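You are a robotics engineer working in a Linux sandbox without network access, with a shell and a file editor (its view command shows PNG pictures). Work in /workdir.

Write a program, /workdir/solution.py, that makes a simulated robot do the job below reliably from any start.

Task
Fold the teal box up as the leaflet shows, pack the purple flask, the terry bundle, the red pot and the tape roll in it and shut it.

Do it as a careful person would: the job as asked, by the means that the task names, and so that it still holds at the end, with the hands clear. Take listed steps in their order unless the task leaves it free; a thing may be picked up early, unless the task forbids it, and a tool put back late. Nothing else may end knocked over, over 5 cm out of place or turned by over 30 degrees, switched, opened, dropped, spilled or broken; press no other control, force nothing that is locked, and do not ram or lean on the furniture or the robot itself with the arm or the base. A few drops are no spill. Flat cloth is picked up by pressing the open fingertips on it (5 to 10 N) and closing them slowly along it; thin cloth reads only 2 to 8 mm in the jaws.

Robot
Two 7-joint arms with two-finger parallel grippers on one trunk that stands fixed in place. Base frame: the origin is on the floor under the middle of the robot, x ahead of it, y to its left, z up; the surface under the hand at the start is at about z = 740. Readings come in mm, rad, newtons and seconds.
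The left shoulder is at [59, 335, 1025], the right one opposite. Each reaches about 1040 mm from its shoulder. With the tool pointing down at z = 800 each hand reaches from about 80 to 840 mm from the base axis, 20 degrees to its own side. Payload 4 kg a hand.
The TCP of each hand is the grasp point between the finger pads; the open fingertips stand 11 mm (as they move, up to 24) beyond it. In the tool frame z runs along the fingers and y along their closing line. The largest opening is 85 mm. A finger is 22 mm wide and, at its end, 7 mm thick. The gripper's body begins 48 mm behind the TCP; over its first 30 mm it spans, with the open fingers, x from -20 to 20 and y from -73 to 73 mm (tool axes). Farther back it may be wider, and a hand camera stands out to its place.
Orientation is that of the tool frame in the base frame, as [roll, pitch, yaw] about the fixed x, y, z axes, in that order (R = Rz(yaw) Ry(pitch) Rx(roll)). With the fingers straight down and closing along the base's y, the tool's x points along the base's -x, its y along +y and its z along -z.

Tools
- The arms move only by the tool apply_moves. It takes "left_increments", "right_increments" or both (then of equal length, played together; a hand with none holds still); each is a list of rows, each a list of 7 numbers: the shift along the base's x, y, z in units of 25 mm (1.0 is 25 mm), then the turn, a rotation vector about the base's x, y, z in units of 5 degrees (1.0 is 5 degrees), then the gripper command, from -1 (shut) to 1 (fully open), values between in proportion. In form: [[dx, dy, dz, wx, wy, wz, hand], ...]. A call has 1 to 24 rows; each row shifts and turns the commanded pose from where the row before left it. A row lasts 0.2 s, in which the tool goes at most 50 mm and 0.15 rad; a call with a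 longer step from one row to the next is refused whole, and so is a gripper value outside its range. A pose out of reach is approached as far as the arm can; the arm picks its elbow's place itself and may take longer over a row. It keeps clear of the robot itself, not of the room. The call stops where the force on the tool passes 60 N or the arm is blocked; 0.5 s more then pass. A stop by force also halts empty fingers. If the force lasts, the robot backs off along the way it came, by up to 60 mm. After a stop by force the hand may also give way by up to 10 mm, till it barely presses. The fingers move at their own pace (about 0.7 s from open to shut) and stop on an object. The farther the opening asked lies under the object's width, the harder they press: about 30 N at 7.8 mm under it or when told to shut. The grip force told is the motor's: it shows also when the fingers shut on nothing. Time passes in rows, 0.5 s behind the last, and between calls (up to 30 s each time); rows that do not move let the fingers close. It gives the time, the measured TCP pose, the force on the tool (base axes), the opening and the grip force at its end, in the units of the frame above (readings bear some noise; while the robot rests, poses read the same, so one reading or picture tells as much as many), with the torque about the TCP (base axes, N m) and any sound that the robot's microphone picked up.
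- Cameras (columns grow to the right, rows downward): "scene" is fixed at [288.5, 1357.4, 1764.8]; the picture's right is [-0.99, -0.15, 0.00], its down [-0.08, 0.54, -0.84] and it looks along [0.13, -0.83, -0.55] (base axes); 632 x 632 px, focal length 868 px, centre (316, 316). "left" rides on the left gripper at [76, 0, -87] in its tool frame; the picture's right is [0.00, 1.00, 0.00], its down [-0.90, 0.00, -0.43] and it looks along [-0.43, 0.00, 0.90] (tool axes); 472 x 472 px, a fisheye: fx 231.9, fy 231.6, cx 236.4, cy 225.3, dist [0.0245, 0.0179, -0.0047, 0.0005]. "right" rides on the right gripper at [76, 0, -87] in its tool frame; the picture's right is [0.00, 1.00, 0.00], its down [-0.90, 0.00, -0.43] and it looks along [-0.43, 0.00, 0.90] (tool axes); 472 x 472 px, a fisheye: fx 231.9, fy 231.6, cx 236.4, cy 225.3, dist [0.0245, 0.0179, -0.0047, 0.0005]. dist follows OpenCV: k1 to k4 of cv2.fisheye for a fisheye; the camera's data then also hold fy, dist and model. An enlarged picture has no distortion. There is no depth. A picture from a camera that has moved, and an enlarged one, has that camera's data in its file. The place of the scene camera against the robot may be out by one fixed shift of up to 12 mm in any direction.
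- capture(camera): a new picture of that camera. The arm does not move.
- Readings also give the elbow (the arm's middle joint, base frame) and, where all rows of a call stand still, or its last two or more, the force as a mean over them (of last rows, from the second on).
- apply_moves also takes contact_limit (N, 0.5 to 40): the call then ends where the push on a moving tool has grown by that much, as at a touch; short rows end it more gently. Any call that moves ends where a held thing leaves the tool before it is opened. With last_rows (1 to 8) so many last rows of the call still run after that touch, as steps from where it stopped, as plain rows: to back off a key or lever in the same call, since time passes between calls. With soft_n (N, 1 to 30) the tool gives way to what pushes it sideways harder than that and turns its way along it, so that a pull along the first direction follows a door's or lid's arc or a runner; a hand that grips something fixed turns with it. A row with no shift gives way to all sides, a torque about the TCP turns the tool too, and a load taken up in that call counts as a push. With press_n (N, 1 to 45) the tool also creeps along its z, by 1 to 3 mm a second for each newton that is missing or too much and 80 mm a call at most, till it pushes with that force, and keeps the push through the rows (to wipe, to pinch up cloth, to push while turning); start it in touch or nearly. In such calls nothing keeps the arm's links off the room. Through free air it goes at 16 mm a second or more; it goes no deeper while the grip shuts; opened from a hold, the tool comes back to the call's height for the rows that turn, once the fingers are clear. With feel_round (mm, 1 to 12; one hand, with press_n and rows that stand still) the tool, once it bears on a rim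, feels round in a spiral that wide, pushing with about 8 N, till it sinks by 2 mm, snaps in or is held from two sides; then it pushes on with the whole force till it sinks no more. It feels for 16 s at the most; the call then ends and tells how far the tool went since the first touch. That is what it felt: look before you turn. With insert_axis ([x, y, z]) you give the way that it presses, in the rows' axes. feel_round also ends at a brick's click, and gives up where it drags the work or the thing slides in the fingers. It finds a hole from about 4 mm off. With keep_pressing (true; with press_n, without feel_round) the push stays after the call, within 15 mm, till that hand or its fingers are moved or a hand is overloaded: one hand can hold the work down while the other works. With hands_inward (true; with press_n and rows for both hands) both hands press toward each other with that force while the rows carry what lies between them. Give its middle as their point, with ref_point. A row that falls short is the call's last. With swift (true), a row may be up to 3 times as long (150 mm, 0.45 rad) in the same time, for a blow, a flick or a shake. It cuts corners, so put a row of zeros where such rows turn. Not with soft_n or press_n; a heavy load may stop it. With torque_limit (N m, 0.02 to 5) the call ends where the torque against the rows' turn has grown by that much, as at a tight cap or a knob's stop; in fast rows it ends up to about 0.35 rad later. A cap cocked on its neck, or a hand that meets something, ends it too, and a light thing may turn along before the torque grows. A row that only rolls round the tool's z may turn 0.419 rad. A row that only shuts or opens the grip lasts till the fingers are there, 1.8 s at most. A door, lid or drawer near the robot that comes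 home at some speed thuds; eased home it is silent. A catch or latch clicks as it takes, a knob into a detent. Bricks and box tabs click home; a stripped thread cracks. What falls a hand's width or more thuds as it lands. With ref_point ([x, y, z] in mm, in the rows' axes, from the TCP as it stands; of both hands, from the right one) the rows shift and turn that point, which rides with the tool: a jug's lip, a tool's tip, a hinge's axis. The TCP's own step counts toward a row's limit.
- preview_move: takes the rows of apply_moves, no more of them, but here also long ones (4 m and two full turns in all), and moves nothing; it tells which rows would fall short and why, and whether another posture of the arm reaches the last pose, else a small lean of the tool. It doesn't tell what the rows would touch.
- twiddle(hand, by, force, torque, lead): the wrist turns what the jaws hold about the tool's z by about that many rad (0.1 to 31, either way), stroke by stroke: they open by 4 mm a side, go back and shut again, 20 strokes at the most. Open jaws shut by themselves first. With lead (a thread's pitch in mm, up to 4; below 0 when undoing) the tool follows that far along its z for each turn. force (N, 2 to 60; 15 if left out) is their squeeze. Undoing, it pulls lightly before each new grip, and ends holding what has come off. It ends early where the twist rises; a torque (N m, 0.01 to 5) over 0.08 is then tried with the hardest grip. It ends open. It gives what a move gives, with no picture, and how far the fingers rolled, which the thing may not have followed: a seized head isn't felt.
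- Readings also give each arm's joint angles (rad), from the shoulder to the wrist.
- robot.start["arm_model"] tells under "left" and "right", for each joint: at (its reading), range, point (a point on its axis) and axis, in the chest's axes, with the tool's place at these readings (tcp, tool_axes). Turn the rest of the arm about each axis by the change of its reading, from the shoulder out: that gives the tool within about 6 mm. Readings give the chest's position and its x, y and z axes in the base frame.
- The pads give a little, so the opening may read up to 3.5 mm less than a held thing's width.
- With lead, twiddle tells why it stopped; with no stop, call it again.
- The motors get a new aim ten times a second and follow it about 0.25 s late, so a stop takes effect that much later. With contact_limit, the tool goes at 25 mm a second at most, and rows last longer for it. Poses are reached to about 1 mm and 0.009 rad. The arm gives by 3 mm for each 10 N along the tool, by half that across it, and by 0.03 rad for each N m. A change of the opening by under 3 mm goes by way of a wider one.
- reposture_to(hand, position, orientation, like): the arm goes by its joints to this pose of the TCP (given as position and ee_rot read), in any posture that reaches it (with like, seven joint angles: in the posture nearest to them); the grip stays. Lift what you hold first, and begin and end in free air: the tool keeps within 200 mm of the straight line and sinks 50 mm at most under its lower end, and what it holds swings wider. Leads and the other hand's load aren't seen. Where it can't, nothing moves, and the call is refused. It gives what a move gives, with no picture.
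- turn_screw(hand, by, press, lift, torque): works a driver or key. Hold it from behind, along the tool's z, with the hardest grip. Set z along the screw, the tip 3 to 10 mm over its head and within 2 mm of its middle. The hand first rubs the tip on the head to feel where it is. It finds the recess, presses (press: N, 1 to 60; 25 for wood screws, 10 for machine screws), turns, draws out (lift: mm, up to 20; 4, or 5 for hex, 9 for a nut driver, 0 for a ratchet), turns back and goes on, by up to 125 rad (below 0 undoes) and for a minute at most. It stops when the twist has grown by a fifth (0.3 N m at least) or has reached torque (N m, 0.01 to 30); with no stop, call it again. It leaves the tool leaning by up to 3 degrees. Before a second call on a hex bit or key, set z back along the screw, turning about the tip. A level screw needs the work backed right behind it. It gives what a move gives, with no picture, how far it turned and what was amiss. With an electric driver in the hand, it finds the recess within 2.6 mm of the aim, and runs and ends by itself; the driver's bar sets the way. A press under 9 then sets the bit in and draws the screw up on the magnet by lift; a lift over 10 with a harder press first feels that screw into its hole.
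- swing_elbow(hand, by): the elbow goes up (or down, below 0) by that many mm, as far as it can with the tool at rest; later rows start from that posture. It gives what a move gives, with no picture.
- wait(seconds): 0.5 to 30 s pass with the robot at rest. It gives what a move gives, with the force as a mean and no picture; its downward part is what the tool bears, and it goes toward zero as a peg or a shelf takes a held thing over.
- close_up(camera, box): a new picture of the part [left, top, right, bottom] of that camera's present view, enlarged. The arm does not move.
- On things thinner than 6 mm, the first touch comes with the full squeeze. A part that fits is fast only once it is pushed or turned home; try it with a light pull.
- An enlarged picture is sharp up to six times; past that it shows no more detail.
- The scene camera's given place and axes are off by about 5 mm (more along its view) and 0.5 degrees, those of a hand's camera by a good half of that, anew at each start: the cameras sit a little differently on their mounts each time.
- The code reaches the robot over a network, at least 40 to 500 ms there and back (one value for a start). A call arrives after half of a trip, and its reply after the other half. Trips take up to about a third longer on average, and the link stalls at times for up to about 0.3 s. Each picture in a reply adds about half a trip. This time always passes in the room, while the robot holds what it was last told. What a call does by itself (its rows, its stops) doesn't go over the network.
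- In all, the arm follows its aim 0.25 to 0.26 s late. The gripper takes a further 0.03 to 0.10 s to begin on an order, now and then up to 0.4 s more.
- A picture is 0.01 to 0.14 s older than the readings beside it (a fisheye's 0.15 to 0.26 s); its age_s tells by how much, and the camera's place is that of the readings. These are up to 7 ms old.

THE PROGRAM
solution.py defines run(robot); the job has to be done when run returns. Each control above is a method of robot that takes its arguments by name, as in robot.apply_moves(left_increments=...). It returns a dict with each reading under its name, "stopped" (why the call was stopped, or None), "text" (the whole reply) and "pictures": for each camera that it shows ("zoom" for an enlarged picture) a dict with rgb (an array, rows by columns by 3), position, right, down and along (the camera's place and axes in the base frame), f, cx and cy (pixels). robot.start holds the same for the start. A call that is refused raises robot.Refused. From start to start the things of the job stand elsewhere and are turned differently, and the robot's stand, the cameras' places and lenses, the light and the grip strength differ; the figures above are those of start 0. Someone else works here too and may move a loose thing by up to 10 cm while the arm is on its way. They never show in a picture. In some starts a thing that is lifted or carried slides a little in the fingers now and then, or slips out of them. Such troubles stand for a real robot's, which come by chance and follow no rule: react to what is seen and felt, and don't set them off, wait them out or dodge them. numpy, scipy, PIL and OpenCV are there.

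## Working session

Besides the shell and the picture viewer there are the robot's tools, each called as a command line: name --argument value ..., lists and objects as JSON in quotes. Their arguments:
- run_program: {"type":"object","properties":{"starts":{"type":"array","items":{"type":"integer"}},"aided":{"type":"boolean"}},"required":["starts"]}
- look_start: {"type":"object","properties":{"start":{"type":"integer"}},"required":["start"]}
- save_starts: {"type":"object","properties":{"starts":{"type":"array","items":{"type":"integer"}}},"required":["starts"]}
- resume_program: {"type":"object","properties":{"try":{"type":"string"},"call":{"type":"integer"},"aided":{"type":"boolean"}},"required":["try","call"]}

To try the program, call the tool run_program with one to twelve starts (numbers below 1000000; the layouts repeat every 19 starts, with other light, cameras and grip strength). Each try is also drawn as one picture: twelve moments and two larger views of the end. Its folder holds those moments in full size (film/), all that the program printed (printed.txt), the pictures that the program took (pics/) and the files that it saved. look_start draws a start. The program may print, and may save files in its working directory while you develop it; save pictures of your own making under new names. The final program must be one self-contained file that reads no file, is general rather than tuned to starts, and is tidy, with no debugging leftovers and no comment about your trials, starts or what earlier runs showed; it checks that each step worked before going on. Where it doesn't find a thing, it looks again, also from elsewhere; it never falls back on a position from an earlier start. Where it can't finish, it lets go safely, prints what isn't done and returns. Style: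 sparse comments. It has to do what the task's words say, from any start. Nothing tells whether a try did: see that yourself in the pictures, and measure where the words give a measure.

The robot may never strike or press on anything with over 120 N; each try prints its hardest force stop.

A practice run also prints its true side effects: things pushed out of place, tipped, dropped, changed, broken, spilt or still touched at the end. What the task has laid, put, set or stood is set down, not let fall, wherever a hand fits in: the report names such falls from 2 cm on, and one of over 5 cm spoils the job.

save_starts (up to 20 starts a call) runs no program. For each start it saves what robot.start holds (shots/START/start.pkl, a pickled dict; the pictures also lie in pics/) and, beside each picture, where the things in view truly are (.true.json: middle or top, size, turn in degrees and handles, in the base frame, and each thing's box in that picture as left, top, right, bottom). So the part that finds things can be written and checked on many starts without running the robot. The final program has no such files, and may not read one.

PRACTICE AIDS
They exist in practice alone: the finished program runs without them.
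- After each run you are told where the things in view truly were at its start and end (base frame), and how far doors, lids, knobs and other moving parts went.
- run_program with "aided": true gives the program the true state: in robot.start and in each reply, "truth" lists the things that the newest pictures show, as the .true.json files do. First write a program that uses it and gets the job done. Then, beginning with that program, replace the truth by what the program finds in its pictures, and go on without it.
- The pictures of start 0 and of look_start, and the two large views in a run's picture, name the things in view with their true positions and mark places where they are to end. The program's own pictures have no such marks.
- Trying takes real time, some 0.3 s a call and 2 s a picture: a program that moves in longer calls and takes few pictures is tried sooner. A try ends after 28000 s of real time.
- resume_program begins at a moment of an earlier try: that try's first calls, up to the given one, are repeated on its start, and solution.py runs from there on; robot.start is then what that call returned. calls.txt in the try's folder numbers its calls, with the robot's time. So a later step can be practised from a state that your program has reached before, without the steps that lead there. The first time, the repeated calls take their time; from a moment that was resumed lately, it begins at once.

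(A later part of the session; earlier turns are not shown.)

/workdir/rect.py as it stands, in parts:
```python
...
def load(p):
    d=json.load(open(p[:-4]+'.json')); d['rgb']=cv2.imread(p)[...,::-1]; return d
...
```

```bash
cd /workdir && cat src/f_job.py
```

```text
# ---------------------------------------------------------------- the job

SLOTS = {'purple flask': (-35, 8, 90), 'terry bundle': (35, -35, 90), 'red pot': (-38, -56, 90), 'tape roll': (36, 36, 90)}


def front_edge(wall, roll, reach=48.):
    """(v, z) of a point on the inner wall, with the front wall and its roll at these angles."""
    return (89, 1.5) + 51.3 * ray(wall) + 6.7 * ray(wall + roll / 2) + reach * ray(wall + roll)


def lid_point(back, lid, reach=168., flap=0., beyond=0.):
    """(v, z) of a point on the lid, or `beyond` its end on the flap."""
    return ((89, 1.5) + 51 * ray(back) + reach * ray(back + lid) + beyond * ray(back + lid + flap)) * (-1, 1)


class Job:
    def __init__(self, robot):
        self.robot, self.arms = robot, Arms(robot)
        self.cameras = {hand: Camera(robot.start['pictures'][hand]) for hand in HANDS}
        self.place, self.room = None, None
        self.folds, self.things, self.holding = {}, {}, {}

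    # -- looking

    def look(self, *hands):
        self.arms.wait(.5)
        for hand in HANDS:
            if self.arms.where(hand)[2] > 60 and np.linalg.norm(self.arms.force(hand)) < 2.5:
                self.arms.resync(hand)
        return [View(self.cameras[hand], self.robot.capture(camera=hand)['pictures'][hand]) for hand in hands]

    def fit(self, views, place, measure):
        folds = dict(self.folds)
        for name in measure:
            folds[name] = max(np.arange(0., 121, 6), key=lambda angle: sum(
                view.agreement(panel_frames(place, {**folds, name: angle})) for view in views))
        loose = [name for name in (*CREASES, 'back', 'lid') if name in folds]
        place, folds, spread, count = fit_box(views, place, folds, loose)
        frames = panel_frames(place, folds)
        inside = np.concatenate([view.votes[view.paint(view.faces(frames)[1], .5) > 0] for view in views])
        if count < 30 or (spread > (1.2, 1.2, .6)).any() or (inside < -.9).sum() > .04 * (inside > .9).sum():
            return False
        self.place = place
        self.folds.update({name: folds[name] for name in measure})
        return True

    def locate(self, *hands, measure=(), guess=None):
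        """Find the box afresh, and the folds named in `measure`."""
        guess = self.place if guess is None else guess
        views = self.look(*hands)
        if not self.fit(views, guess, measure):
            views += self.look(*(hand for hand in HANDS if hand not in hands))
            if not any(self.fit(views, search_box(views, self.folds, guess, span), measure)
                       for span in ((20, 20, 8), (100, 100, 30))):
                raise Trouble('the box is not in plain view')
        return views

    def note_things(self, views):
        for name in THINGS:
            spot = find_thing(views, name)
            if spot is not None:
                self.things[name] = spot

    def survey(self, attempt):
        x = 410 + 30 * attempt
        self.arms.move(ORIGIN, left=pose(x, 230, 250, -180), right=pose(x, -160 - 30 * attempt, 260, 180))
        views = self.look(*HANDS)
        self.place = search_box(views, {}, (500, -140, -10), (130, 160, 40))
        x, y = np.clip(self.place[:2], (380, -300), (500, 50))
        self.arms.move(ORIGIN, left=pose(x - 20, y + 200, 190, 0), right=pose(x - 20, y - 170, 190, 0))
        views += self.look(*HANDS)
        errors = [camera.error for camera in self.cameras.values()]
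        self.place, _, _, count = fit_box(views, self.place, {}, errors=errors)
        edge, leaflet = find_table_edge(views, self.place[0] - 60), find_leaflet(views, self.place[0] + 60)
        if count < 300 or edge is None or leaflet is None:
            raise Trouble("the blank, the table's edge or the leaflet is not in plain view")
        self.room = Room(edge, leaflet, self.arms.shoulder)
        self.note_things(views)

    # -- small moves

    def move(self, **options):
        return self.arms.move(self.place, **options)

    def hold(self, hand, spot, bias=(0, 0), force=36.):
        """Press the card to the table with shut fingers, as hard as the arm's give allows."""
        if self.holding.get(hand) is spot:
            return
        self.move(**{hand: [raised(spot, 110), raised(spot, spot[2] + 5)]})
        push = np.r_[bias, -1.]
        push *= min(force, 26 / np.linalg.norm(self.arms.give(hand) @ spin(Z, self.place[2]) @ push))
        self.holding[hand] = spot
        self.move(**{hand: [spot, np.r_[spot[:7], push]]}, step=5, still=2)
        if self.arms.force(hand)[2] < 10:
            raise Trouble('the holding fingers do not press on the card')

    def withdraw(self, hand, z=130):
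        here = self.arms.where(hand, self.place)
        if self.holding.pop(hand, None) is not None:
            self.move(**{hand: [here, raised(here, here[2] + 14)]}, step=14)
        if here[2] < z - 25:
            self.move(**{hand: raised(here, z)})

    def stand_by(self, **rolls):
        """Take the named hands to their own ends of the box, and roll them there."""
        x, y, yaw = self.place
        spots = {'left': (min(x, 470), max(y + 230, 40), 160),
                 'right': (np.clip(x, 440, 520), *((y - 400, 240) if self.folds.get('back') else (y - 290, 170)))}
        ways = {}
        for hand, az in rolls.items():
            self.withdraw(hand)
            old = self.arms.aim[hand][3]
            ways[hand] = [pose(*spots[hand], old), pose(*spots[hand], old if az is None else az + yaw)]
        self.arms.move(ORIGIN, **ways)

    def drag(self, goal):
        """Slide the box toward `goal` under a finger of each hand; it lags them a little."""
        change = goal - self.place
        change *= min(1, 150 / (np.hypot(*change[:2]) + 1), 30 / (abs(change[2]) + 1))
        places = self.place + np.outer(np.linspace(-.1, 1.1, 9), change)
        for hand in HANDS:
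            self.withdraw(hand)
        ways = {}
        for hand, v in (('left', 25), ('right', -215)):
            track = carry(places, (0, v, 0))[:, 0, :2]
            home = self.arms.shoulder[hand][:2] - track
            distance = np.linalg.norm(home, axis=1).max()
            lean = home[4] / np.linalg.norm(home[4]) * np.clip((distance - 600) / 5.5, 0, 35) + (0, 10 * np.sign(v))
            az = np.clip(self.arms.aim[hand][3], *((-180, 90) if hand == 'left' else (-90, 180)))
            ways[hand] = [pose(*point, 4, az, lean, push=(0, 0, -10)) for point in track]
        for z in (130, 10):
            self.arms.move(ORIGIN, **{hand: raised(way[0], z) for hand, way in ways.items()})
        self.holding = {hand: way[0] for hand, way in ways.items()}
        self.arms.move(ORIGIN, step=10, still=1, **{hand: way[:1] * 2 + way for hand, way in ways.items()})
        for hand in HANDS:
            self.withdraw(hand)
        self.stand_by(left=None)
        self.note_things(self.locate('right', 'left', guess=self.place + change))

    def make_room(self, step):
        """Slide the box to where the hands can do this step, and put aside what lies in the way."""
        for _ in range(6):
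            here = self.place[None]
            gaps = {name: crowding(step, here, name, spot)[0] for name, spot in self.things.items()}
            free = min(gaps.values(), default=9) > 3
            if free and -26 < self.place[2] < 19 and self.room.margin(step, here, self.folds)[0] >= 0:
                return
            goal = self.room.best_place(step, self.place, self.folds, self.things)
            way = np.linspace(self.place, goal, 6)
            for name, spot in list(self.things.items()):
                gap = crowding(step, way, name, spot)
                if gap[-1] < 8 or gap.min() < min(gaps[name], 0) - 4:
                    self.put_aside(name)
            if (abs(goal - self.place) > (5, 8, 2)).any():
                self.drag(goal)
            elif free:
                return
        raise Trouble('there is no room to work in')

    # -- folding

    def lift_edge(self, crease, grip):
        """Press on the cut edge and take it up by friction, till the crease keeps a bend."""
        finger, width = crease.finger, crease.width
        self.move(right=[finger(width + 6, 70), finger(width + 6, 4)])
        self.move(right=[finger(width + 6, 0, 0, -3), finger(width, 0, 1, -3), finger(width, 0, grip + 2, -4)], step=3, still=2)
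        felt = self.arms.force('right', self.place)[:2] @ crease.out
        grip += np.clip(grip - felt, -5, 5)
        way = []
        for angle in range(0, 33, 4):
            c, s = ray(angle)
            bend = min(angle / 15, 1) * 220 / width
            way.append(finger(width * c + 1.5 * s, 1.5 + width * s - 1.5 * c, grip * c + bend * s, bend * c - grip * s))
        self.move(right=way, step=3, still=2)
        lifted = np.linalg.norm(self.arms.force('right')) > 4
        self.move(right=[finger(width * .9, width * .45), finger(width + 6, width * .4), finger(width + 6, 1.5)], step=8)
        if not lifted:
            raise Trouble('the fingers slid off the edge')

    def push_over(self, crease, overfold):
        finger, width = crease.finger, crease.width

        def behind(angle):
            c, s = ray(angle)
            if angle <= 90:
                return finger(width * c + 1.5 * s, max(width * s - 7.5, 1), np.interp(angle, (10, 35, 70), (13, 9, 5)))
            return finger((width - 9) * c + 1.5 * s, 1.5 + (width - 9) * s - 1.5 * c, 220 / width * s, 220 / width * c)

        self.move(right=[finger(width, 1), behind(10)], step=5)
        self.move(right=[behind(angle) for angle in np.linspace(15, overfold, 27)], still=2)
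        self.arms.wait(crease.dwell)
        self.move(right=[behind(angle) for angle in np.linspace(overfold, 95, 7)] + [finger(26, width - 9), finger(26, 120)])

    def fold(self, name, attempt):
        crease = CREASES[name]
        if attempt:
            self.inspect(name)
            if self.folds[name] >= crease.least:
                return
        self.make_room(name)
        self.stand_by(left=crease.holder[3], right=crease.az)
        self.move(left=raised(crease.holder, 130), right=crease.finger(crease.width, 130))
        self.hold('left', crease.holder, .25 * crease.out)
        self.locate('right')
        if self.folds.get(name, 0) < 9:
            self.lift_edge(crease, min(16, .65 * self.arms.force('left')[2]) + 2 * attempt)
        else:
            self.move(right=[crease.finger(crease.width + 6, z) for z in (70, 1.5)])
        self.push_over(crease, crease.overfold + 3 * attempt)
        self.inspect(name)
        if self.folds[name] < crease.least:
            raise Trouble(f'it stands at only {self.folds[name]:.0f} degrees')

    def inspect(self, name):
        crease = CREASES[name]
        self.stand_by(left=None)
        self.move(right=crease.finger(-120, 130))
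        self.note_things(self.locate('right', 'left', measure=[name]))

    def fold_ear(self, hand, su, sv):
        """Sweep the ear in with the opening fingers, then pinch it back against its side."""
        def inner(u, v, z, w):
            return pose(su * (u + w / 2), sv * v, z, 90 * sv, (0, 8 * sv), w)

        self.move(**{hand: [inner(125, 141, 100, 10), inner(125, 141, 11, 10)]})
        self.move(**{hand: [inner(*p) for p in ((99, 141, 11, 20), (76, 136, 11, 30), (76, 136, 11, 30), (60, 120, 11, 46),
                                                (50, 102, 11, 54), (44, 90, 11, 54), (44, 75, 16, 54), (48, 62, 21, 50))]}, step=7)
        self.move(**{hand: [inner(86.5 - w, 62, 25, w) for w in (36, 30, 24, 18, 13)]}, still=3)
        self.move(**{hand: [inner(62, 62, 25, 25), inner(52, 62, 25, 35)]
                     + [inner(44, v, z, 52) for v, z in ((62, 25), (80, 25), (105, 25), (105, 100))]}, step=12)

    def fold_ears(self, sv, attempt):
        hand, other, spot = ('left', 'right', BACK_HOLD) if sv > 0 else ('right', 'left', FRONT_HOLD)
        self.make_room('front ears' if sv > 0 else 'back ears')
        self.stand_by(**{hand: 90 * sv, other: spot[3]})
        self.hold(other, spot, force=25)
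        for su in (-1, 1):
            self.move(**{hand: pose(70 * su, 145 * sv, 120, 90 * sv, (0, 8 * sv), 10)})
            self.locate(hand)
            self.fold_ear(hand, su, sv)
            self.folds['ear', su, sv] = 90.
        self.move(**{hand: pose(0, 145 * sv, 120, 90 * sv, (0, 8 * sv), 10)})
        self.locate(hand)

    def raise_front(self):
        def face(v, z):
            return pose(0, v + 11, z, 90)

        self.move(left=[face(201, 100), face(201, 4)])
        self.move(left=[face(201, -2), face(196, -2), face(189, -2), face(189, -2)]
                  + [face(*(front_edge(a, min(a, 14)) - (6, 1))) for a in (1, 3, 6, 10, 14, 18, 22, 26, 30, 34)], step=5)
        self.move(left=[face(*(front_edge(a, 14) - (1, 0))) for a in (26, 18)] + [face(203, 25), face(203, 1.5)], step=10)
        self.move(left=[face(188, 1.5)] + [face(*(front_edge(a, min(a, 20)) - (np.interp(a, (20, 60), (6, 1)), 13)))
                                           for a in range(8, 69, 4)] + [face(105, 85)], step=7, still=1)
        arc = [(75, 20), (85, 20)] + [(90, roll) for roll in range(22, 105, 8)]
        self.move(left=[face(*(front_edge(a, roll, 38) + 2 * ray(a + roll - 90) - (3, 0))) for a, roll in arc]
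                  + [face(50, 48)], step=8, still=12)
        self.move(left=[face(*p) for p in ((55, 70), (75, 82), (100, 85), (135, 80), (160, 80), (160, 130))], step=12)

    def roll_front(self):
        def inner(v, z, w, lean=12):
            return aside(pose(0, v, z, 0, (0, lean), w), -w / 2)

        self.move(left=[inner(165, 130, 40), inner(165, 70, 40)])
        self.move(left=[inner(*p) for p in ((130, 72, 50), (100, 76, 60), (70, 76, 66), (56, 66, 70), (52, 54, 70))], step=8, still=1)
        self.move(left=[inner(*p) for p in ((52, 42, 66, 8), (54, 32, 56, 4), (58, 26, 44, 2))], step=5, still=1)
        self.move(left=[inner(91 - w, z, w, 0) for w, z in ((30, 22), (24, 18), (18, 16))], still=2)
        self.move(left=inner(86, 16, 0, 0), still=3)
        self.move(left=pose(0, 86, 16, 0, w=14), still=2)

    def latch_front(self):
        """With the walls loosely between the left fingers, press the tabs down into their slots."""
        def pinch(u, v, w):
            return pose(u, v, 24, 0, (10, 0), w)

        def press(z, force=0):
            return pose(-50, 85, z, 180, (-10, 0), push=(0, 0, -force))

        self.move(left=[pose(0, 80, 18, 0, w=34), pose(0, 80, 20, 0, w=34), pinch(55, 80, 34)], step=8)
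        self.move(left=pinch(55, 84, 14), still=3)
        self.withdraw('right', 120)
        self.move(right=[pose(-90, -30, 130, az, (-10, 0)) for az in (-90, 180)] + [press(100), press(66)])
        self.move(right=[press(57), press(55, 30)], step=3, still=2)
        for _ in range(3):
            self.move(left=pinch(55, 86, 0), still=2)
            self.move(left=pinch(55, 86, 14), still=3)
            if self.arms.clicks >= 2:
                break
        self.move(right=[press(66), press(100)], step=8)

    def fold_front(self, attempt):
        self.make_room('front wall')
        if 'right' not in self.holding:
            self.stand_by(left=90, right=-90)
            self.hold('right', BACK_HOLD, force=25)
            self.move(left=pose(0, 145, 120, 90))
            self.locate('left')
        self.arms.clicks = 0
        self.raise_front()
        self.folds.update(front=50., top=28., inner=20.)
        self.roll_front()
        if self.arms.clicks < 2:
            self.latch_front()
        self.move(left=self.arms.where('left', self.place) + np.eye(10)[6] * 26, still=2)
        if self.arms.clicks < 2:
            raise Trouble('the tabs did not click home')
        self.folds.update(front=90., top=80., inner=99.)
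        self.stand_by(left=None, right=None)
        self.note_things(self.locate('left', 'right'))

    def pinch_front(self, grip):
        back = -tool_axes(grip)[:, 2]
        clear = np.r_[grip[:3] + 70 * back, grip[3:6], 32, 0, 0, 0]
        self.move(left=[raised(clear, 140), clear, np.r_[grip[:6], 32, 0, 0, 0]])
        self.move(left=grip, still=3)
        if not 6 < self.arms.opening('left') < 14:
            raise Trouble('the front wall is not between the fingers')

    def raise_lid(self, attempt):
        def on_flap(back, flap, w, beyond=20):
            return pose(0, *lid_point(back, 0, 168, flap, beyond), 180, (0, back + flap - 90), w)

        self.make_room('lid')
        self.stand_by(left=-180, right=180)
        self.pinch_front(pose(0, 86, 30, -180))
        flap = self.folds['flap']
        self.move(right=on_flap(0, flap, 36, 130))
        self.locate('right')
        self.move(right=on_flap(0, flap, 36))
        self.move(right=on_flap(0, flap, 0), still=2)
        self.move(right=[on_flap(a, np.interp(a, (35, 90), (flap, 20)), 0) for a in range(5, 91, 5)], still=20)
        self.move(right=[on_flap(a, np.interp(a, (55, 90), (50, 20)), 0) for a in range(85, 54, -5)])
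        self.move(right=[on_flap(55, 50, 40)] * 3 + [on_flap(55, 50, 40, 90)])
        self.move(left=pose(0, 86, 30, -180, w=32), still=2)
        self.folds.update(back=35., lid=0., flap=50.)
        self.stand_by(left=None, right=None)
        self.note_things(self.locate('left', 'right', measure=['back']))
        if self.folds['back'] < 18:
            raise Trouble('the back wall did not come up')

    # -- packing

    def best_grip(self, name, spot, floor):
        """The left hand's pose on a thing, in the thing's frame, with most room round it."""
        length, width = THINGS[name][:2]
        others = [discs(other, place) for other, place in self.things.items() if other != name]
        frames = panel_frames(self.place, self.folds)
        card = np.vstack([panel[3] @ frames[n][0].T + frames[n][1] for n, panel in PANELS.items()])
        card = card[card[:, 2] > TABLE + 12]
        options = []
        for az in np.arange(-360, 361, 180 if length > width else 20) - np.round(spot[2] / 180) * 180:
            if not ROLL_RANGE['left'][0] <= az + spot[2] <= ROLL_RANGE['left'][1]:
                continue
            for tilt, cant in ((t, c) for t in (0, -10, 10, -20, 20) for c in (0, -8, 8)):
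                grip = pose(0, 0, floor + 4 + .19 * abs(tilt) + .5 * abs(cant), az, tilt * ray(az) + cant * ray(az + 90), width + 26)
                points = to_base(spot, hand_points(grip))
                gaps = [np.linalg.norm(points[:8, None, :2] - centres, axis=2).min() - radius for centres, radius in others]
                gaps += [np.linalg.norm(points[:12, None] - card, axis=2).min(initial=99) - 8]
                margin = self.room.pose_margin('left', np.array([spot]), grip)[0]
                merit = 3 * min(margin, 5) + min(gaps + [15]) - .25 * abs(tilt) - .8 * abs(cant) - .01 * abs(az + spot[2] + 150)
                options.append((merit, grip))
        return max(options, key=lambda option: option[0])[1]

    def spot_thing(self, name, attempt=0):
        """Look for a thing from where the left hand is, then from several places over the table."""
        x, y = self.things.get(name, (480, 200))[:2]
        for station in (None, (min(x, 620), y, 190, -180), (450, 230, 260, -180), (520, 200, 230, -90), (430, 0, 280, -180)):
            if station:
                self.withdraw('left')
                self.arms.move(ORIGIN, left=pose(*station))
            views = self.look('left')
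            self.note_things(views)
            spot = find_thing(views, name)
            if spot is not None:
                return spot
        raise Trouble(f'the {name} is nowhere to be seen')

    def pick(self, name):
        """Lift a thing with the left hand; returns the hand's pose on it, in the thing's frame."""
        length, width, height, _ = THINGS[name]
        self.withdraw('left')
        spot = self.things[name] if name in self.things else self.spot_thing(name)
        for _ in range(4):
            grip = self.best_grip(name, spot, 0)
            self.arms.move(spot, left=[raised(grip, 120), raised(grip, 75)])
            old, spot = spot, self.spot_thing(name)
            if length > width:
                spot[2] += np.round((old[2] - spot[2]) / 180) * 180 * (name == 'terry bundle')
                spot[2] += np.round((old[2] - spot[2]) / 360) * 360
            if np.hypot(*(spot - old)[:2]) < 15 and abs(spot[2] - old[2]) < 20 and self.arms.where('left')[2] < 90:
                break
        else:
            raise Trouble(f'the {name} keeps moving')
        self.arms.move(spot, left=raised(grip, height + 10))
        if self.arms.move(spot, left=grip, touch=6):
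            raise Trouble(f'the fingers met something beside the {name}')
        grip[6] = width - 12
        self.arms.move(spot, left=grip, still=3)
        if not width - 7 < self.arms.opening('left') < width + 5:
            raise Trouble(f'the {name} is not between the fingers')
        self.arms.move(spot, left=raised(grip, grip[2] + 68), step=16)
        return grip

    def set_down(self, name, grip, spot, floor):
        width = THINGS[name][1]
        self.arms.move(spot, left=raised(grip, grip[2] + 68), step=20)
        self.look('left')
        self.arms.move(spot, left=raised(grip, grip[2] + 40), step=16)
        self.arms.move(spot, left=raised(grip, grip[2] + floor - 5), touch=4)
        here = self.arms.where('left', spot)
        here[2] += .5
        here[6] = width + 9
        self.arms.move(spot, left=here, still=3)
        self.arms.move(spot, left=raised(here, 110), step=16)
        self.things[name] = np.array(spot, float)

    def put_aside(self, name):
        self.stand_by(right=None)
        grip = self.pick(name)
        spots = np.stack(np.meshgrid(np.arange(self.room.edge + 90, 640, 15), np.arange(200., 341, 14)), -1).reshape(-1, 2)
        gaps = [np.linalg.norm(spots - place[:2], axis=1) for other, place in self.things.items() if other != name]
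        merit = np.min(gaps + [np.full(len(spots), 125.)], axis=0) - .05 * np.linalg.norm(spots - (450, 270), axis=1)
        self.set_down(name, grip, (*spots[merit.argmax()], self.things[name][2] if 0 else self.arms.where('left')[3] - grip[3]), 0)

    def pack(self, name, attempt):
        self.stand_by(right=None)
        grip = self.pick(name)
        u, v, yaw = SLOTS[name]
        tilt = grip[4:6] @ ray(grip[3])
        if name == 'purple flask':
            az = yaw + grip[3] - 360 * np.round((yaw + grip[3]) / 360)
        else:
            az = -90 if tilt * v >= 0 else 90
        grip[4:6] = tilt * ray(grip[3])
        spot = (*to_base(self.place, (u, v, 0))[:2], self.place[2] + az - grip[3])
        self.set_down(name, grip, spot, 3)
        self.move(left=pose(0, 60, 150, az, w=60))
        views = self.locate('left')
        found = find_thing(views, name, 3, spot)
        if found is None or np.hypot(*(found - spot)[:2]) > 12:
            raise Trouble(f'the {name} is not in its place')
        self.things[name] = found

    # -- shutting

    def shut(self, attempt):
        def behind(back, lid, reach, lean, w, force=0.):
            inward = ray(back + lid + 90) * (-1, 1)
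            return aside(pose(0, *(lid_point(back, lid, reach) - 1.5 * inward), 180, (0, -lean), w,
                              (0, *(force * inward))), -w / 2 - 5)

        def face(v, z, lean=0):
            return pose(0, v + 11, z, -90, (0, lean))

        self.stand_by(left=-180, right=180)
        self.locate('left', 'right')
        grip = pose(-50, 86, 38, -180, (-43, 0))
        self.pinch_front(grip)
        self.move(right=[pose(0, -350, 240, 180, (0, -45)), behind(30, 0, 150, 55, 0)])
        self.move(right=[behind(a, np.interp(a, (50, 90), (0, 10)), 150, np.interp(a, (30, 90), (55, 40)), 0) for a in range(35, 91, 5)])
        self.move(right=[behind(90, a, np.interp(a, (10, 40), (150, 70)), 45, np.interp(a, (10, 40), (0, 78)), 2) for a in range(15, 46, 5)]
                  + [behind(90, 45, 70, 48, 78, 3), behind(90, 52, 70, 44, 78, 3)], still=1)
        self.move(left=[pose(-50, 86, 38, -180, (-43, 0), 26)] * 2 + [pose(-81, 86, 71, -180, (-43, 0), 26),
                  pose(-81, 156, 81, -180, (-43, 0)), pose(-40, 170, 90, -90, (0, 15)), pose(0, 160, 72, -90, (0, 10))])
        self.move(right=[behind(90, a, 70, np.interp(a, (45, 72), (48, 33)), 78, 3) for a in (55, 60, 65, 70, 72)], still=1)
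        self.move(left=[face(115, 64), face(90, 60), face(75, 59)], step=6, still=1)
        self.move(right=[behind(90, a, 70, 31, 78, 7) for a in (75, 78, 81)], left=[face(76, 58), face(78, 58), face(80, 58)], still=2)
        self.move(left=[face(100, 62), face(100, 110), face(40, 110, 10), face(40, 85, 10)])
        self.move(left=face(45, 50, 10), right=behind(90, 89, 70, 29, 78, 3), step=4, still=2)
        here = self.arms.where('right', self.place)
        self.move(right=[here + np.r_[0, v, z, [0] * 7] for v, z in ((-10, 15), (-50, 100))])
        self.move(left=[face(45, 70, 10), face(100, 150, 10)], step=8)
        self.folds.update(back=88., lid=93., flap=88.)
        self.stand_by(left=None, right=None)
        self.locate('left', 'right', measure=['lid'])

    def steps(self):
        yield 'look round', self.survey, ()
        for su, which in ((-1, 'near'), (1, 'far')):
            yield f'fold the {which} side', self.fold, (('side', su),)
        yield 'fold the back ears', self.fold_ears, (-1,)
        yield 'fold the front ears', self.fold_ears, (1,)
        yield 'fold the front wall', self.fold_front, ()
        for su, which in ((-1, 'near'), (1, 'far')):
            yield f'fold the {which} wing', self.fold, (('wing', su),)
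        yield 'fold the flap', self.fold, ('flap',)
        yield 'raise the back wall', self.raise_lid, ()
        for name in SLOTS:
            yield f'pack the {name}', self.pack, (name,)
        yield 'shut the lid', self.shut, ()

    def back_off(self):
        for hand in HANDS:
            self.withdraw(hand)
```

```bash
cd /workdir && cat dev/tail.py mk.py lg.py mont.py last.sh
```

```text
# ---- dev harness
import pickle, time, base64, traceback, zlib
class Proxy:
    def __init__(s, r): s.r = r; s.start = r.start; s.Refused = r.Refused; s.n = N0; s.T = {}; s.log = []; s.new = {}; s.t = 0
    def __getattr__(s, k):
        f = getattr(s.r, k)
        def g(**kw):
            r = f(**kw); s.n += 1; s.t = r.get('t', s.t)
            T = {t['name'].replace('teal box ', ''): t for t in r.get('truth', []) or []}
            if k == 'capture': s.T.update(T); s.new.update(T)
            s.log.append(dict(n=s.n, call=k, truth=T if k == 'capture' else None, r={a: b for a, b in r.items() if a not in ('pictures', 'truth')}, cam=kw.get('camera')))
            if r.get('heard'): print('   heard', r['heard'], 'call', s.n)
            return r
        return g
def fmt(v, d=1): return '[' + ' '.join(f'{x:.{d}f}' for x in v) + ']'
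SHORT = {'left side': ('side', 1), 'right side': ('side', -1), 'left lid wing': ('wing', 1), 'right lid wing': ('wing', -1), 'lid flap': 'flap', 'back wall': 'back', 'lid': 'lid', 'front wall': 'front', 'wall top': 'top', 'inner wall': 'inner',
         'left front ear': ('ear', 1, 1), 'right front ear': ('ear', -1, 1), 'left back ear': ('ear', 1, -1), 'right back ear': ('ear', -1, -1)}
def nm(k): return k if isinstance(k, str) else k[0][0] + ''.join('+' if x > 0 else '-' for x in k[1:])
def true_place(T):
    PIV = {'left side': (84, 0), 'right side': (-84, 0), 'front wall': (0, 89), 'back wall': (0, -89)}
    t = T.get('teal box')
    if not t: return None
    A = [(0, 0)] + [p for n, p in PIV.items() if n in T]; B = [t['centre'][:2]] + [T[n]['pivot'][:2] for n in PIV if n in T]
    A = np.array(A, float); B = np.array(B, float); a = (A - A.mean(0)) @ [1, 1j]; c = (B - B.mean(0)) @ [1, 1j]
    th = np.degrees(np.angle((c * a.conj()).sum() + 8000 * np.exp(1j * np.radians(t['yaw'] % 360 - 180))))
    return np.r_[B.mean(0) - spin(Z, th)[:2, :2] @ A.mean(0), th]
class Dev(Job):
    seen = {}
    def look(s, *hands):
        s.robot.new = {} if len(hands) and not getattr(s, 'inloc', 0) == 2 else s.robot.new
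        if getattr(s, 'inloc', 0): s.inloc = 2
        v = super().look(*hands)
        for l in s.robot.log[-len(hands):] if hands else []: l['state'] = dict(place=s.place, folds=dict(s.folds), step=getattr(s, 'title', ''))
        return v
    def report(s, tag=''):
        T = s.robot.new; p = true_place(T); o = ''
        for n, t in sorted(T.items()):
            if 'now' in t and abs(t['now'] - s.seen.get(n, 0)) > 1.8: s.seen[n] = t['now']; o += f" {nm(SHORT[n])}={t['now']:.0f}"
        if p is not None:
            e = s.place - p
            if np.abs(e[:2]).max() > 1.4 or abs(e[2]) > .7 or T['teal box']['tilt'] > 1: o += f" ERR{fmt(e)} tilt{T['teal box']['tilt']}"
        if o or tag: print(f'   @{s.robot.n}{tag}{o}')
    def locate(s, *hands, **kw):
        s.inloc = 1
        try: v = super().locate(*hands, **kw)
        finally: s.inloc = 0
        s.report(''.join(f' est {nm(k)}={s.folds[k]:.0f}' for k in kw.get('measure', ()))); return v
    def peek(s, tag, *hands):
        s.look(*hands); s.report(' ' + tag + ' ' + ' '.join(f'{h[0]}{fmt(s.arms.where(h, s.place)[:3])}F{fmt(s.arms.force(h, s.place))}w{s.arms.opening(h)}' for h in hands))
    def drag(s, goal):
        p = s.place.copy(); super().drag(goal); print('   drag', fmt(goal - p, 0), 'got', fmt(s.place - p, 0), 'at', fmt(s.place, 0))
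    def lift_edge(s, c, grip):
        n = len(s.robot.log); F = s.arms.force('left')[2]
        try: super().lift_edge(c, grip)
        finally: print(f'   hold {F:.0f} grip {grip:.0f}', *(fmt(np.array(l['r']['right_ft_force']) @ spin(Z, s.place[2]), 0) for l in s.robot.log[n + 1:n + 3]))
    def state(s):
        a = s.arms
        return dict(cameras={h: c.__dict__ for h, c in s.cameras.items()}, place=s.place, room=s.room and s.room.__dict__, folds=s.folds, things=s.things, holding=s.holding, aim=a.aim, model=a.model, shoulder=a.shoulder, clicks=a.clicks, seen=s.seen)
    def mark(s, title):
        MARKS[title] = (s.robot.n, pickle.dumps(s.state()))
        pickle.dump(dict(log=s.robot.log, marks=MARKS), open('log.pkl', 'wb'))
MARKS = {}
def restore(robot):
    d = pickle.loads(zlib.decompress(base64.b64decode(STATE))); j = Dev.__new__(Dev); j.robot = robot; a = j.arms = Arms.__new__(Arms)
    a.robot = robot; a.now = robot.r.start if 'left_position' in robot.r.start else robot.wait(seconds=.5)
    a.aim, a.model, a.shoulder, a.clicks = d['aim'], d['model'], d['shoulder'], d['clicks']; j.cameras = {}
    for h, c in d['cameras'].items(): j.cameras[h] = Camera.__new__(Camera); j.cameras[h].__dict__ = c
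    j.room = Room(**d['room']); j.place, j.folds, j.things, j.seen = d['place'], d['folds'], d['things'], d['seen']
    j.holding = {h: next((q for q in (BACK_HOLD, FRONT_HOLD) if (q == p).all()), p) for h, p in d['holding'].items()}
    return j
def run(robot):
    robot = Proxy(robot); job = restore(robot) if STATE else Dev(robot); on = not STATE
    try:
        if 'experiment' in globals(): return experiment(job)
        for title, step, args in job.steps():
            on = on or title == FIRST
            if not on: continue
            job.mark(title); job.title = title
            if title == LAST: return
            print(f'{title} @{robot.n} t{robot.t:.0f}')
            for attempt in range(TRIES):
                try: step(*args, attempt); break
                except Trouble as e:
                    print('  TROUBLE', str(e)[:150], '@', robot.n, traceback.extract_tb(e.__traceback__)[1].name, [f.lineno for f in traceback.extract_tb(e.__traceback__)[1:4]]); job.back_off()
            else: return
            if title == 'look round': job.robot.new = job.robot.T; job.report(f' {fmt(job.place)} edge {job.room.edge} leaf {fmt(job.room.leaflet[0], 0)} {job.room.leaflet[1]} {job.room.leaflet[2]:.0f} things {len(job.things)} ' + ' '.join(fmt(c.error) for c in job.cameras.values()))
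    except Exception: traceback.print_exc()
    finally: job.mark('end'); print('end', robot.n, robot.t)
"""mk.py [from=RUN:title] [last=title] [tries=n] [exp=file]"""
import sys,glob,pickle,base64,zlib,py_compile
o=dict(a.split('=',1) for a in sys.argv[1:]); src=''.join(open(f).read() for f in sorted(glob.glob('/workdir/src/[a-f]_*.py')))
state='';first='';n=0
if 'from' in o:
    run,key=o['from'].split(':'); d=glob.glob(f'/workdir/runs/{run}*')[0]; M=pickle.load(open(d+'/log.pkl','rb'))['marks']
    first=[k for k in M if key in k][0]; n,st=M[first]; state=base64.b64encode(zlib.compress(st)).decode(); print('resume',d.split('/')[-1],n,first)
src+=f"N0={n}; STATE={state!r}; FIRST={o.get('first',first)!r}; LAST={o.get('last','')!r}; TRIES={o.get('tries',2)}\n"+open('/workdir/dev/tail.py').read()
if 'exp' in o: src+=open(o['exp']).read()
open('/workdir/solution.py','w').write(src); py_compile.compile('/workdir/solution.py',doraise=True)
import pickle,sys,glob,numpy as np
d=glob.glob(f'runs/{sys.argv[1]}*')[0]; L=pickle.load(open(d+'/log.pkl','rb'))['log']
f=lambda v:'['+' '.join(f'{x:.1f}' for x in v)+']'
for l in L:
    if int(sys.argv[2])<=l['n']<=int(sys.argv[3]):
        r=l['r']
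        if l['call']=='capture': print(l['n'],'capture',l['cam']); continue
        print(l['n'],r['t'],*[f"{h[0]}{f(np.array(r[h+'_position'])-[0,0,740])} F{f(r[h+'_ft_force'])} w{r[h+'_opening']} g{r[h+'_grasp_force']}" for h in ('left','right')],r['stopped'] or '',*[k+str(r[k]) for k in r if 'reach' in k or 'heard' in k])
import sys,glob,cv2,numpy as np,os
d=sorted(glob.glob('/workdir/runs/*'))[-1]
a=sys.argv[1:]
W=int(a[0]); n=int(a[1]); fs=[]
for x in a[2:]:
    if x.startswith('@'): d=glob.glob(f'/workdir/runs/{x[1:]}*')[0]; continue
    fs+=sorted(glob.glob(x if x.startswith('/') else d+'/'+x))
ims=[]
for f in fs:
    im=cv2.imread(f); im=cv2.resize(im,(W,W),interpolation=cv2.INTER_AREA)
    cv2.putText(im,os.path.basename(f)[:-4],(3,14),0,.5,(0,255,255),1); ims.append(im)
while len(ims)%n: ims.append(ims[0]*0)
cv2.imwrite('/workdir/pics/m.png',np.vstack([np.hstack(ims[i:i+n]) for i in range(0,len(ims),n)]))
#!/bin/bash
d=$(ls -d /workdir/runs/* | tail -1); echo $d; cut -c1-${1:-260} $d/printed.txt
```

```bash
cd /workdir && ls runs | tail -12; ls start0/pics; ./last.sh; python3 -c "
import json
d=json.load(open('shots/3/pics/000_scene.true.json')) if False else None
"; ls shots | head -30; ls shots/3 shots/3/pics
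```

```text
020_start2
021_start2
022_start2
023_start2
024_start2
025_start2
026_start2
027_start2
028_start2
029_start3
029_start5
030_start3
000_left.json
000_left.png
000_right.json
000_right.png
000_scene.json
000_scene.png
/workdir/runs/030_start3
fold the near side @9 t0
   drag [-92 40 46] got [-29 14 14] at [521 -254 -28]
   drag [-63 59 24] got [-37 47 14] at [484 -207 -14]
   drag [-26 12 10] got [-8 8 4] at [476 -200 -10]
   drag [-18 5 6] got [-1 2 1] at [475 -198 -9]
   drag [-17 3 5] got [0 0 0] at [476 -198 -9]
   drag [-18 3 5] got [-0 -0 0] at [475 -198 -9]
  TROUBLE there is no room to work in @ 92 fold [788, 746]
   @97 est s-=2
   drag [-18 2 5] got [-0 -0 -0] at [475 -197 -9]
   drag [-17 2 5] got [-0 0 0] at [475 -197 -9]
   drag [-17 2 5] got [-0 0 0] at [475 -197 -9]
   drag [-17 2 5] got [0 -0 -0] at [475 -197 -9]
   drag [-17 2 5] got [-0 0 0] at [475 -197 -9]
   drag [-17 2 5] got [-0 0 0] at [475 -197 -9]
  TROUBLE there is no room to work in @ 163 fold [788, 746]
end 163 285.0
0
1
10
11
12
13
14
15
16
17
18
2
3
4
5
6
7
8
9
shots/3:
pics
start.pkl

shots/3/pics:
000_left.json
000_left.png
000_left.true.json
000_right.json
000_right.png
000_right.true.json
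000_scene.json
000_scene.png
000_scene.true.json
```

View /workdir/start0/pics/000_scene.png

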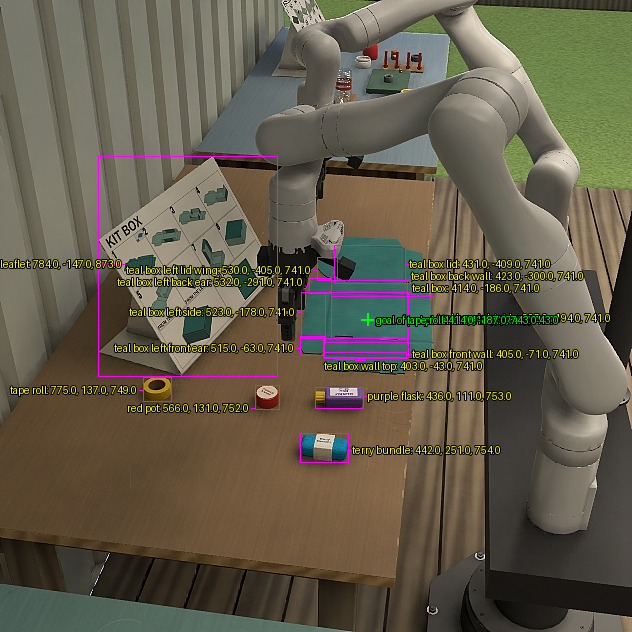

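```bash
cd /workdir && ls pics | head -50; python3 lg.py 030 9 60
```

```text
all_left.png
all_right.png
all_scene.png
blank.png
leaf.png
m.png
o.png
s17.png
tops.png
10 14.6 l[480.4 -69.7 214.1] F[-0.4 0.3 1.0] w0.0 g30.4 r[519.9 -559.0 194.0] F[-0.2 -0.1 -0.4] w0.0 g30.1 
11 19.9 l[561.3 -17.7 91.3] F[-0.7 -0.3 -0.6] w69.1 g0.1 r[519.8 -558.8 194.3] F[1.4 -0.9 -0.4] w0.0 g30.1 
12 21.1 l[561.5 -17.8 92.0] F[0.4 -0.4 0.0] w69.1 g0.1 r[519.8 -558.8 194.3] F[0.4 0.1 0.3] w0.0 g30.3 
13 capture left
14 23.0 l[563.0 -17.8 50.6] F[-0.3 0.2 -0.8] w69.1 g0.0 r[519.8 -558.8 194.3] F[0.2 -0.1 -1.0] w0.0 g30.4 
15 24.9 l[563.1 -18.2 20.5] F[0.6 0.2 -0.2] w69.1 g0.1 r[519.8 -558.8 194.3] F[1.0 -0.3 0.5] w0.0 g30.7 
16 26.4 l[563.0 -17.6 27.7] F[-0.3 0.8 0.3] w42.1 g36.4 r[519.8 -558.7 194.3] F[0.0 0.5 -0.3] w0.0 g30.5 
17 28.1 l[563.2 -17.6 95.8] F[-1.0 -0.2 -0.4] w42.1 g36.0 r[519.8 -558.7 194.3] F[-0.1 0.4 -0.2] w0.0 g29.9 
18 32.2 l[451.6 269.8 96.0] F[0.8 0.3 0.2] w42.1 g36.4 r[519.8 -558.6 194.2] F[-0.9 -0.1 -0.2] w0.0 g30.9 
19 33.4 l[451.7 269.6 95.7] F[0.0 -0.7 0.9] w42.1 g36.6 r[519.8 -558.7 194.3] F[-0.2 0.0 0.3] w0.0 g30.5 
20 capture left
21 34.7 l[449.9 270.8 67.1] F[0.2 -0.5 -0.5] w42.1 g35.6 r[519.8 -558.8 194.3] F[0.0 0.4 0.5] w0.0 g30.4 
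22 37.5 l[451.2 269.8 24.9] F[-0.7 -0.2 0.5] w42.1 g36.1 r[519.8 -558.8 194.3] F[1.2 0.1 -0.3] w0.0 g30.7 stopped in row 2 (left hand): the force on the tool changed by as much as was asked; the commanded pose now lies on the row's line, as far along as the tool got
23 39.0 l[450.0 270.1 22.5] F[0.1 0.3 -0.8] w52.8 g0.1 r[519.8 -558.7 194.3] F[0.4 0.0 0.6] w0.0 g30.9 
24 41.1 l[450.5 271.0 130.9] F[-0.9 0.1 0.3] w52.8 g0.1 r[519.8 -558.7 194.3] F[-0.3 -0.2 -0.1] w0.0 g30.3 
25 46.1 l[566.1 -238.5 148.2] F[0.0 0.3 0.0] w0.0 g30.9 r[404.8 -427.3 153.7] F[0.4 -0.5 0.2] w0.0 g30.7 
26 47.7 l[566.0 -238.7 29.4] F[0.8 0.2 0.2] w0.0 g30.3 r[404.5 -428.3 32.7] F[0.6 0.0 0.3] w0.0 g30.5 
27 52.6 l[485.9 -200.8 24.3] F[5.1 -1.9 12.4] w0.0 g30.6 r[446.5 -455.7 26.7] F[-3.6 -0.5 6.4] w0.0 g31.1 
28 54.6 l[485.4 -200.9 39.9] F[-0.3 0.4 -0.3] w0.0 g30.3 r[446.7 -455.6 26.7] F[-2.8 -0.4 7.8] w0.0 g30.8 
29 56.1 l[485.0 -200.7 150.1] F[-0.3 0.4 -0.6] w0.0 g30.5 r[446.7 -455.6 26.7] F[-2.7 -0.4 7.2] w0.0 g30.8 
30 57.2 l[485.1 -201.1 149.6] F[0.5 -0.9 0.9] w0.0 g30.4 r[446.4 -455.0 40.0] F[0.3 0.7 -1.0] w0.0 g30.2 
31 58.9 l[485.1 -201.1 149.7] F[0.2 -0.7 -0.4] w0.0 g30.2 r[447.9 -455.8 153.9] F[0.1 0.0 0.3] w0.0 g30.2 
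32 61.6 l[469.5 41.0 184.0] F[-0.2 0.6 0.2] w0.0 g30.7 r[447.3 -454.8 153.4] F[-0.5 -0.7 -0.3] w0.0 g30.9 
33 62.8 l[469.5 40.8 183.8] F[-0.1 -0.7 -0.5] w0.0 g30.5 r[447.3 -454.8 153.4] F[0.1 1.2 0.2] w0.0 g30.7 
34 capture right
35 capture left
36 64.6 l[469.5 40.8 183.9] F[-0.1 0.4 0.3] w0.0 g30.8 r[447.3 -454.8 153.4] F[0.3 0.1 0.3] w0.0 g30.4 
37 70.0 l[532.8 -226.4 150.8] F[0.3 0.3 -0.1] w0.0 g30.5 r[418.1 -449.6 153.6] F[-0.1 0.6 -0.1] w0.0 g30.4 
38 71.5 l[531.2 -226.0 30.9] F[0.3 0.1 0.0] w0.0 g30.3 r[418.1 -450.4 33.6] F[-0.5 -0.2 0.6] w0.0 g30.1 
39 76.5 l[449.0 -152.6 25.2] F[5.0 -2.5 10.8] w0.0 g30.4 r[443.7 -409.5 26.5] F[-3.0 -3.1 8.5] w0.0 g30.2 
40 77.5 l[448.7 -152.8 41.3] F[-1.2 -0.8 0.3] w0.0 g30.5 r[443.8 -409.3 26.5] F[-2.4 -2.3 9.4] w0.0 g30.6 
41 79.9 l[448.4 -153.3 150.2] F[0.4 -0.7 0.4] w0.0 g30.7 r[443.8 -409.3 26.5] F[-2.6 -3.0 9.1] w0.0 g30.8 
42 81.0 l[448.7 -153.3 150.3] F[-0.4 -0.3 0.7] w0.0 g30.1 r[443.3 -409.6 39.6] F[-0.2 -0.2 0.3] w0.0 g30.3 
43 82.6 l[448.8 -153.4 150.0] F[0.3 0.6 -0.3] w0.0 g30.3 r[443.2 -409.3 154.2] F[0.2 -1.0 0.1] w0.0 g30.8 
44 84.9 l[471.4 40.0 184.6] F[0.8 -0.3 -0.3] w0.0 g30.4 r[443.4 -409.1 154.0] F[-0.6 0.6 -0.6] w0.0 g30.4 
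45 86.1 l[471.4 39.8 184.6] F[-0.4 0.4 -0.5] w0.0 g30.4 r[443.3 -409.1 153.9] F[-0.5 -0.1 0.2] w0.0 g30.6 
46 capture right
47 capture left
48 88.1 l[471.4 39.8 184.7] F[0.3 -0.1 -0.8] w0.0 g30.1 r[443.3 -409.1 153.9] F[0.6 0.8 -0.9] w0.0 g30.0 
49 92.9 l[487.8 -174.8 153.2] F[0.0 0.8 1.1] w0.0 g30.4 r[431.2 -420.1 153.6] F[-0.1 -0.7 -0.4] w0.0 g30.8 
50 94.4 l[487.9 -176.5 33.7] F[0.5 -0.8 -0.5] w0.0 g30.6 r[430.9 -420.3 34.0] F[0.1 -0.9 0.2] w0.0 g31.2 
51 97.7 l[455.7 -159.7 26.3] F[4.4 -1.2 10.8] w0.0 g30.9 r[442.5 -414.0 26.5] F[-3.7 -1.4 7.9] w0.0 g30.7 
52 98.9 l[454.1 -160.1 40.3] F[-0.3 -0.4 0.1] w0.0 g30.6 r[442.7 -413.8 26.5] F[-2.3 -2.8 7.4] w0.0 g30.2 
53 101.3 l[454.7 -159.6 153.0] F[0.1 0.3 0.4] w0.0 g30.8 r[442.8 -413.8 26.5] F[-2.9 -2.1 7.3] w0.0 g30.7 
54 102.4 l[454.0 -160.2 152.6] F[0.3 0.6 -0.4] w0.0 g30.5 r[442.3 -414.0 40.4] F[0.0 0.4 0.3] w0.0 g30.7 
55 103.9 l[454.2 -160.4 152.5] F[0.1 -0.1 -0.3] w0.0 g30.5 r[442.7 -413.9 154.5] F[0.8 -0.1 -0.3] w0.0 g30.3 
56 106.2 l[468.2 39.4 184.4] F[0.2 -0.8 -0.5] w0.0 g30.9 r[442.8 -413.9 154.0] F[-0.3 0.2 0.2] w0.0 g30.7 
57 107.4 l[468.1 39.1 184.1] F[0.3 -0.1 0.7] w0.0 g30.9 r[442.8 -414.0 154.0] F[-0.7 0.1 -0.5] w0.0 g30.6 
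58 capture right
59 capture left
60 112.4 l[479.5 -166.1 152.8] F[0.5 -0.3 -0.2] w0.0 g30.5 r[438.7 -415.8 152.8] F[-0.1 -0.7 0.5] w0.0 g30.7 
```

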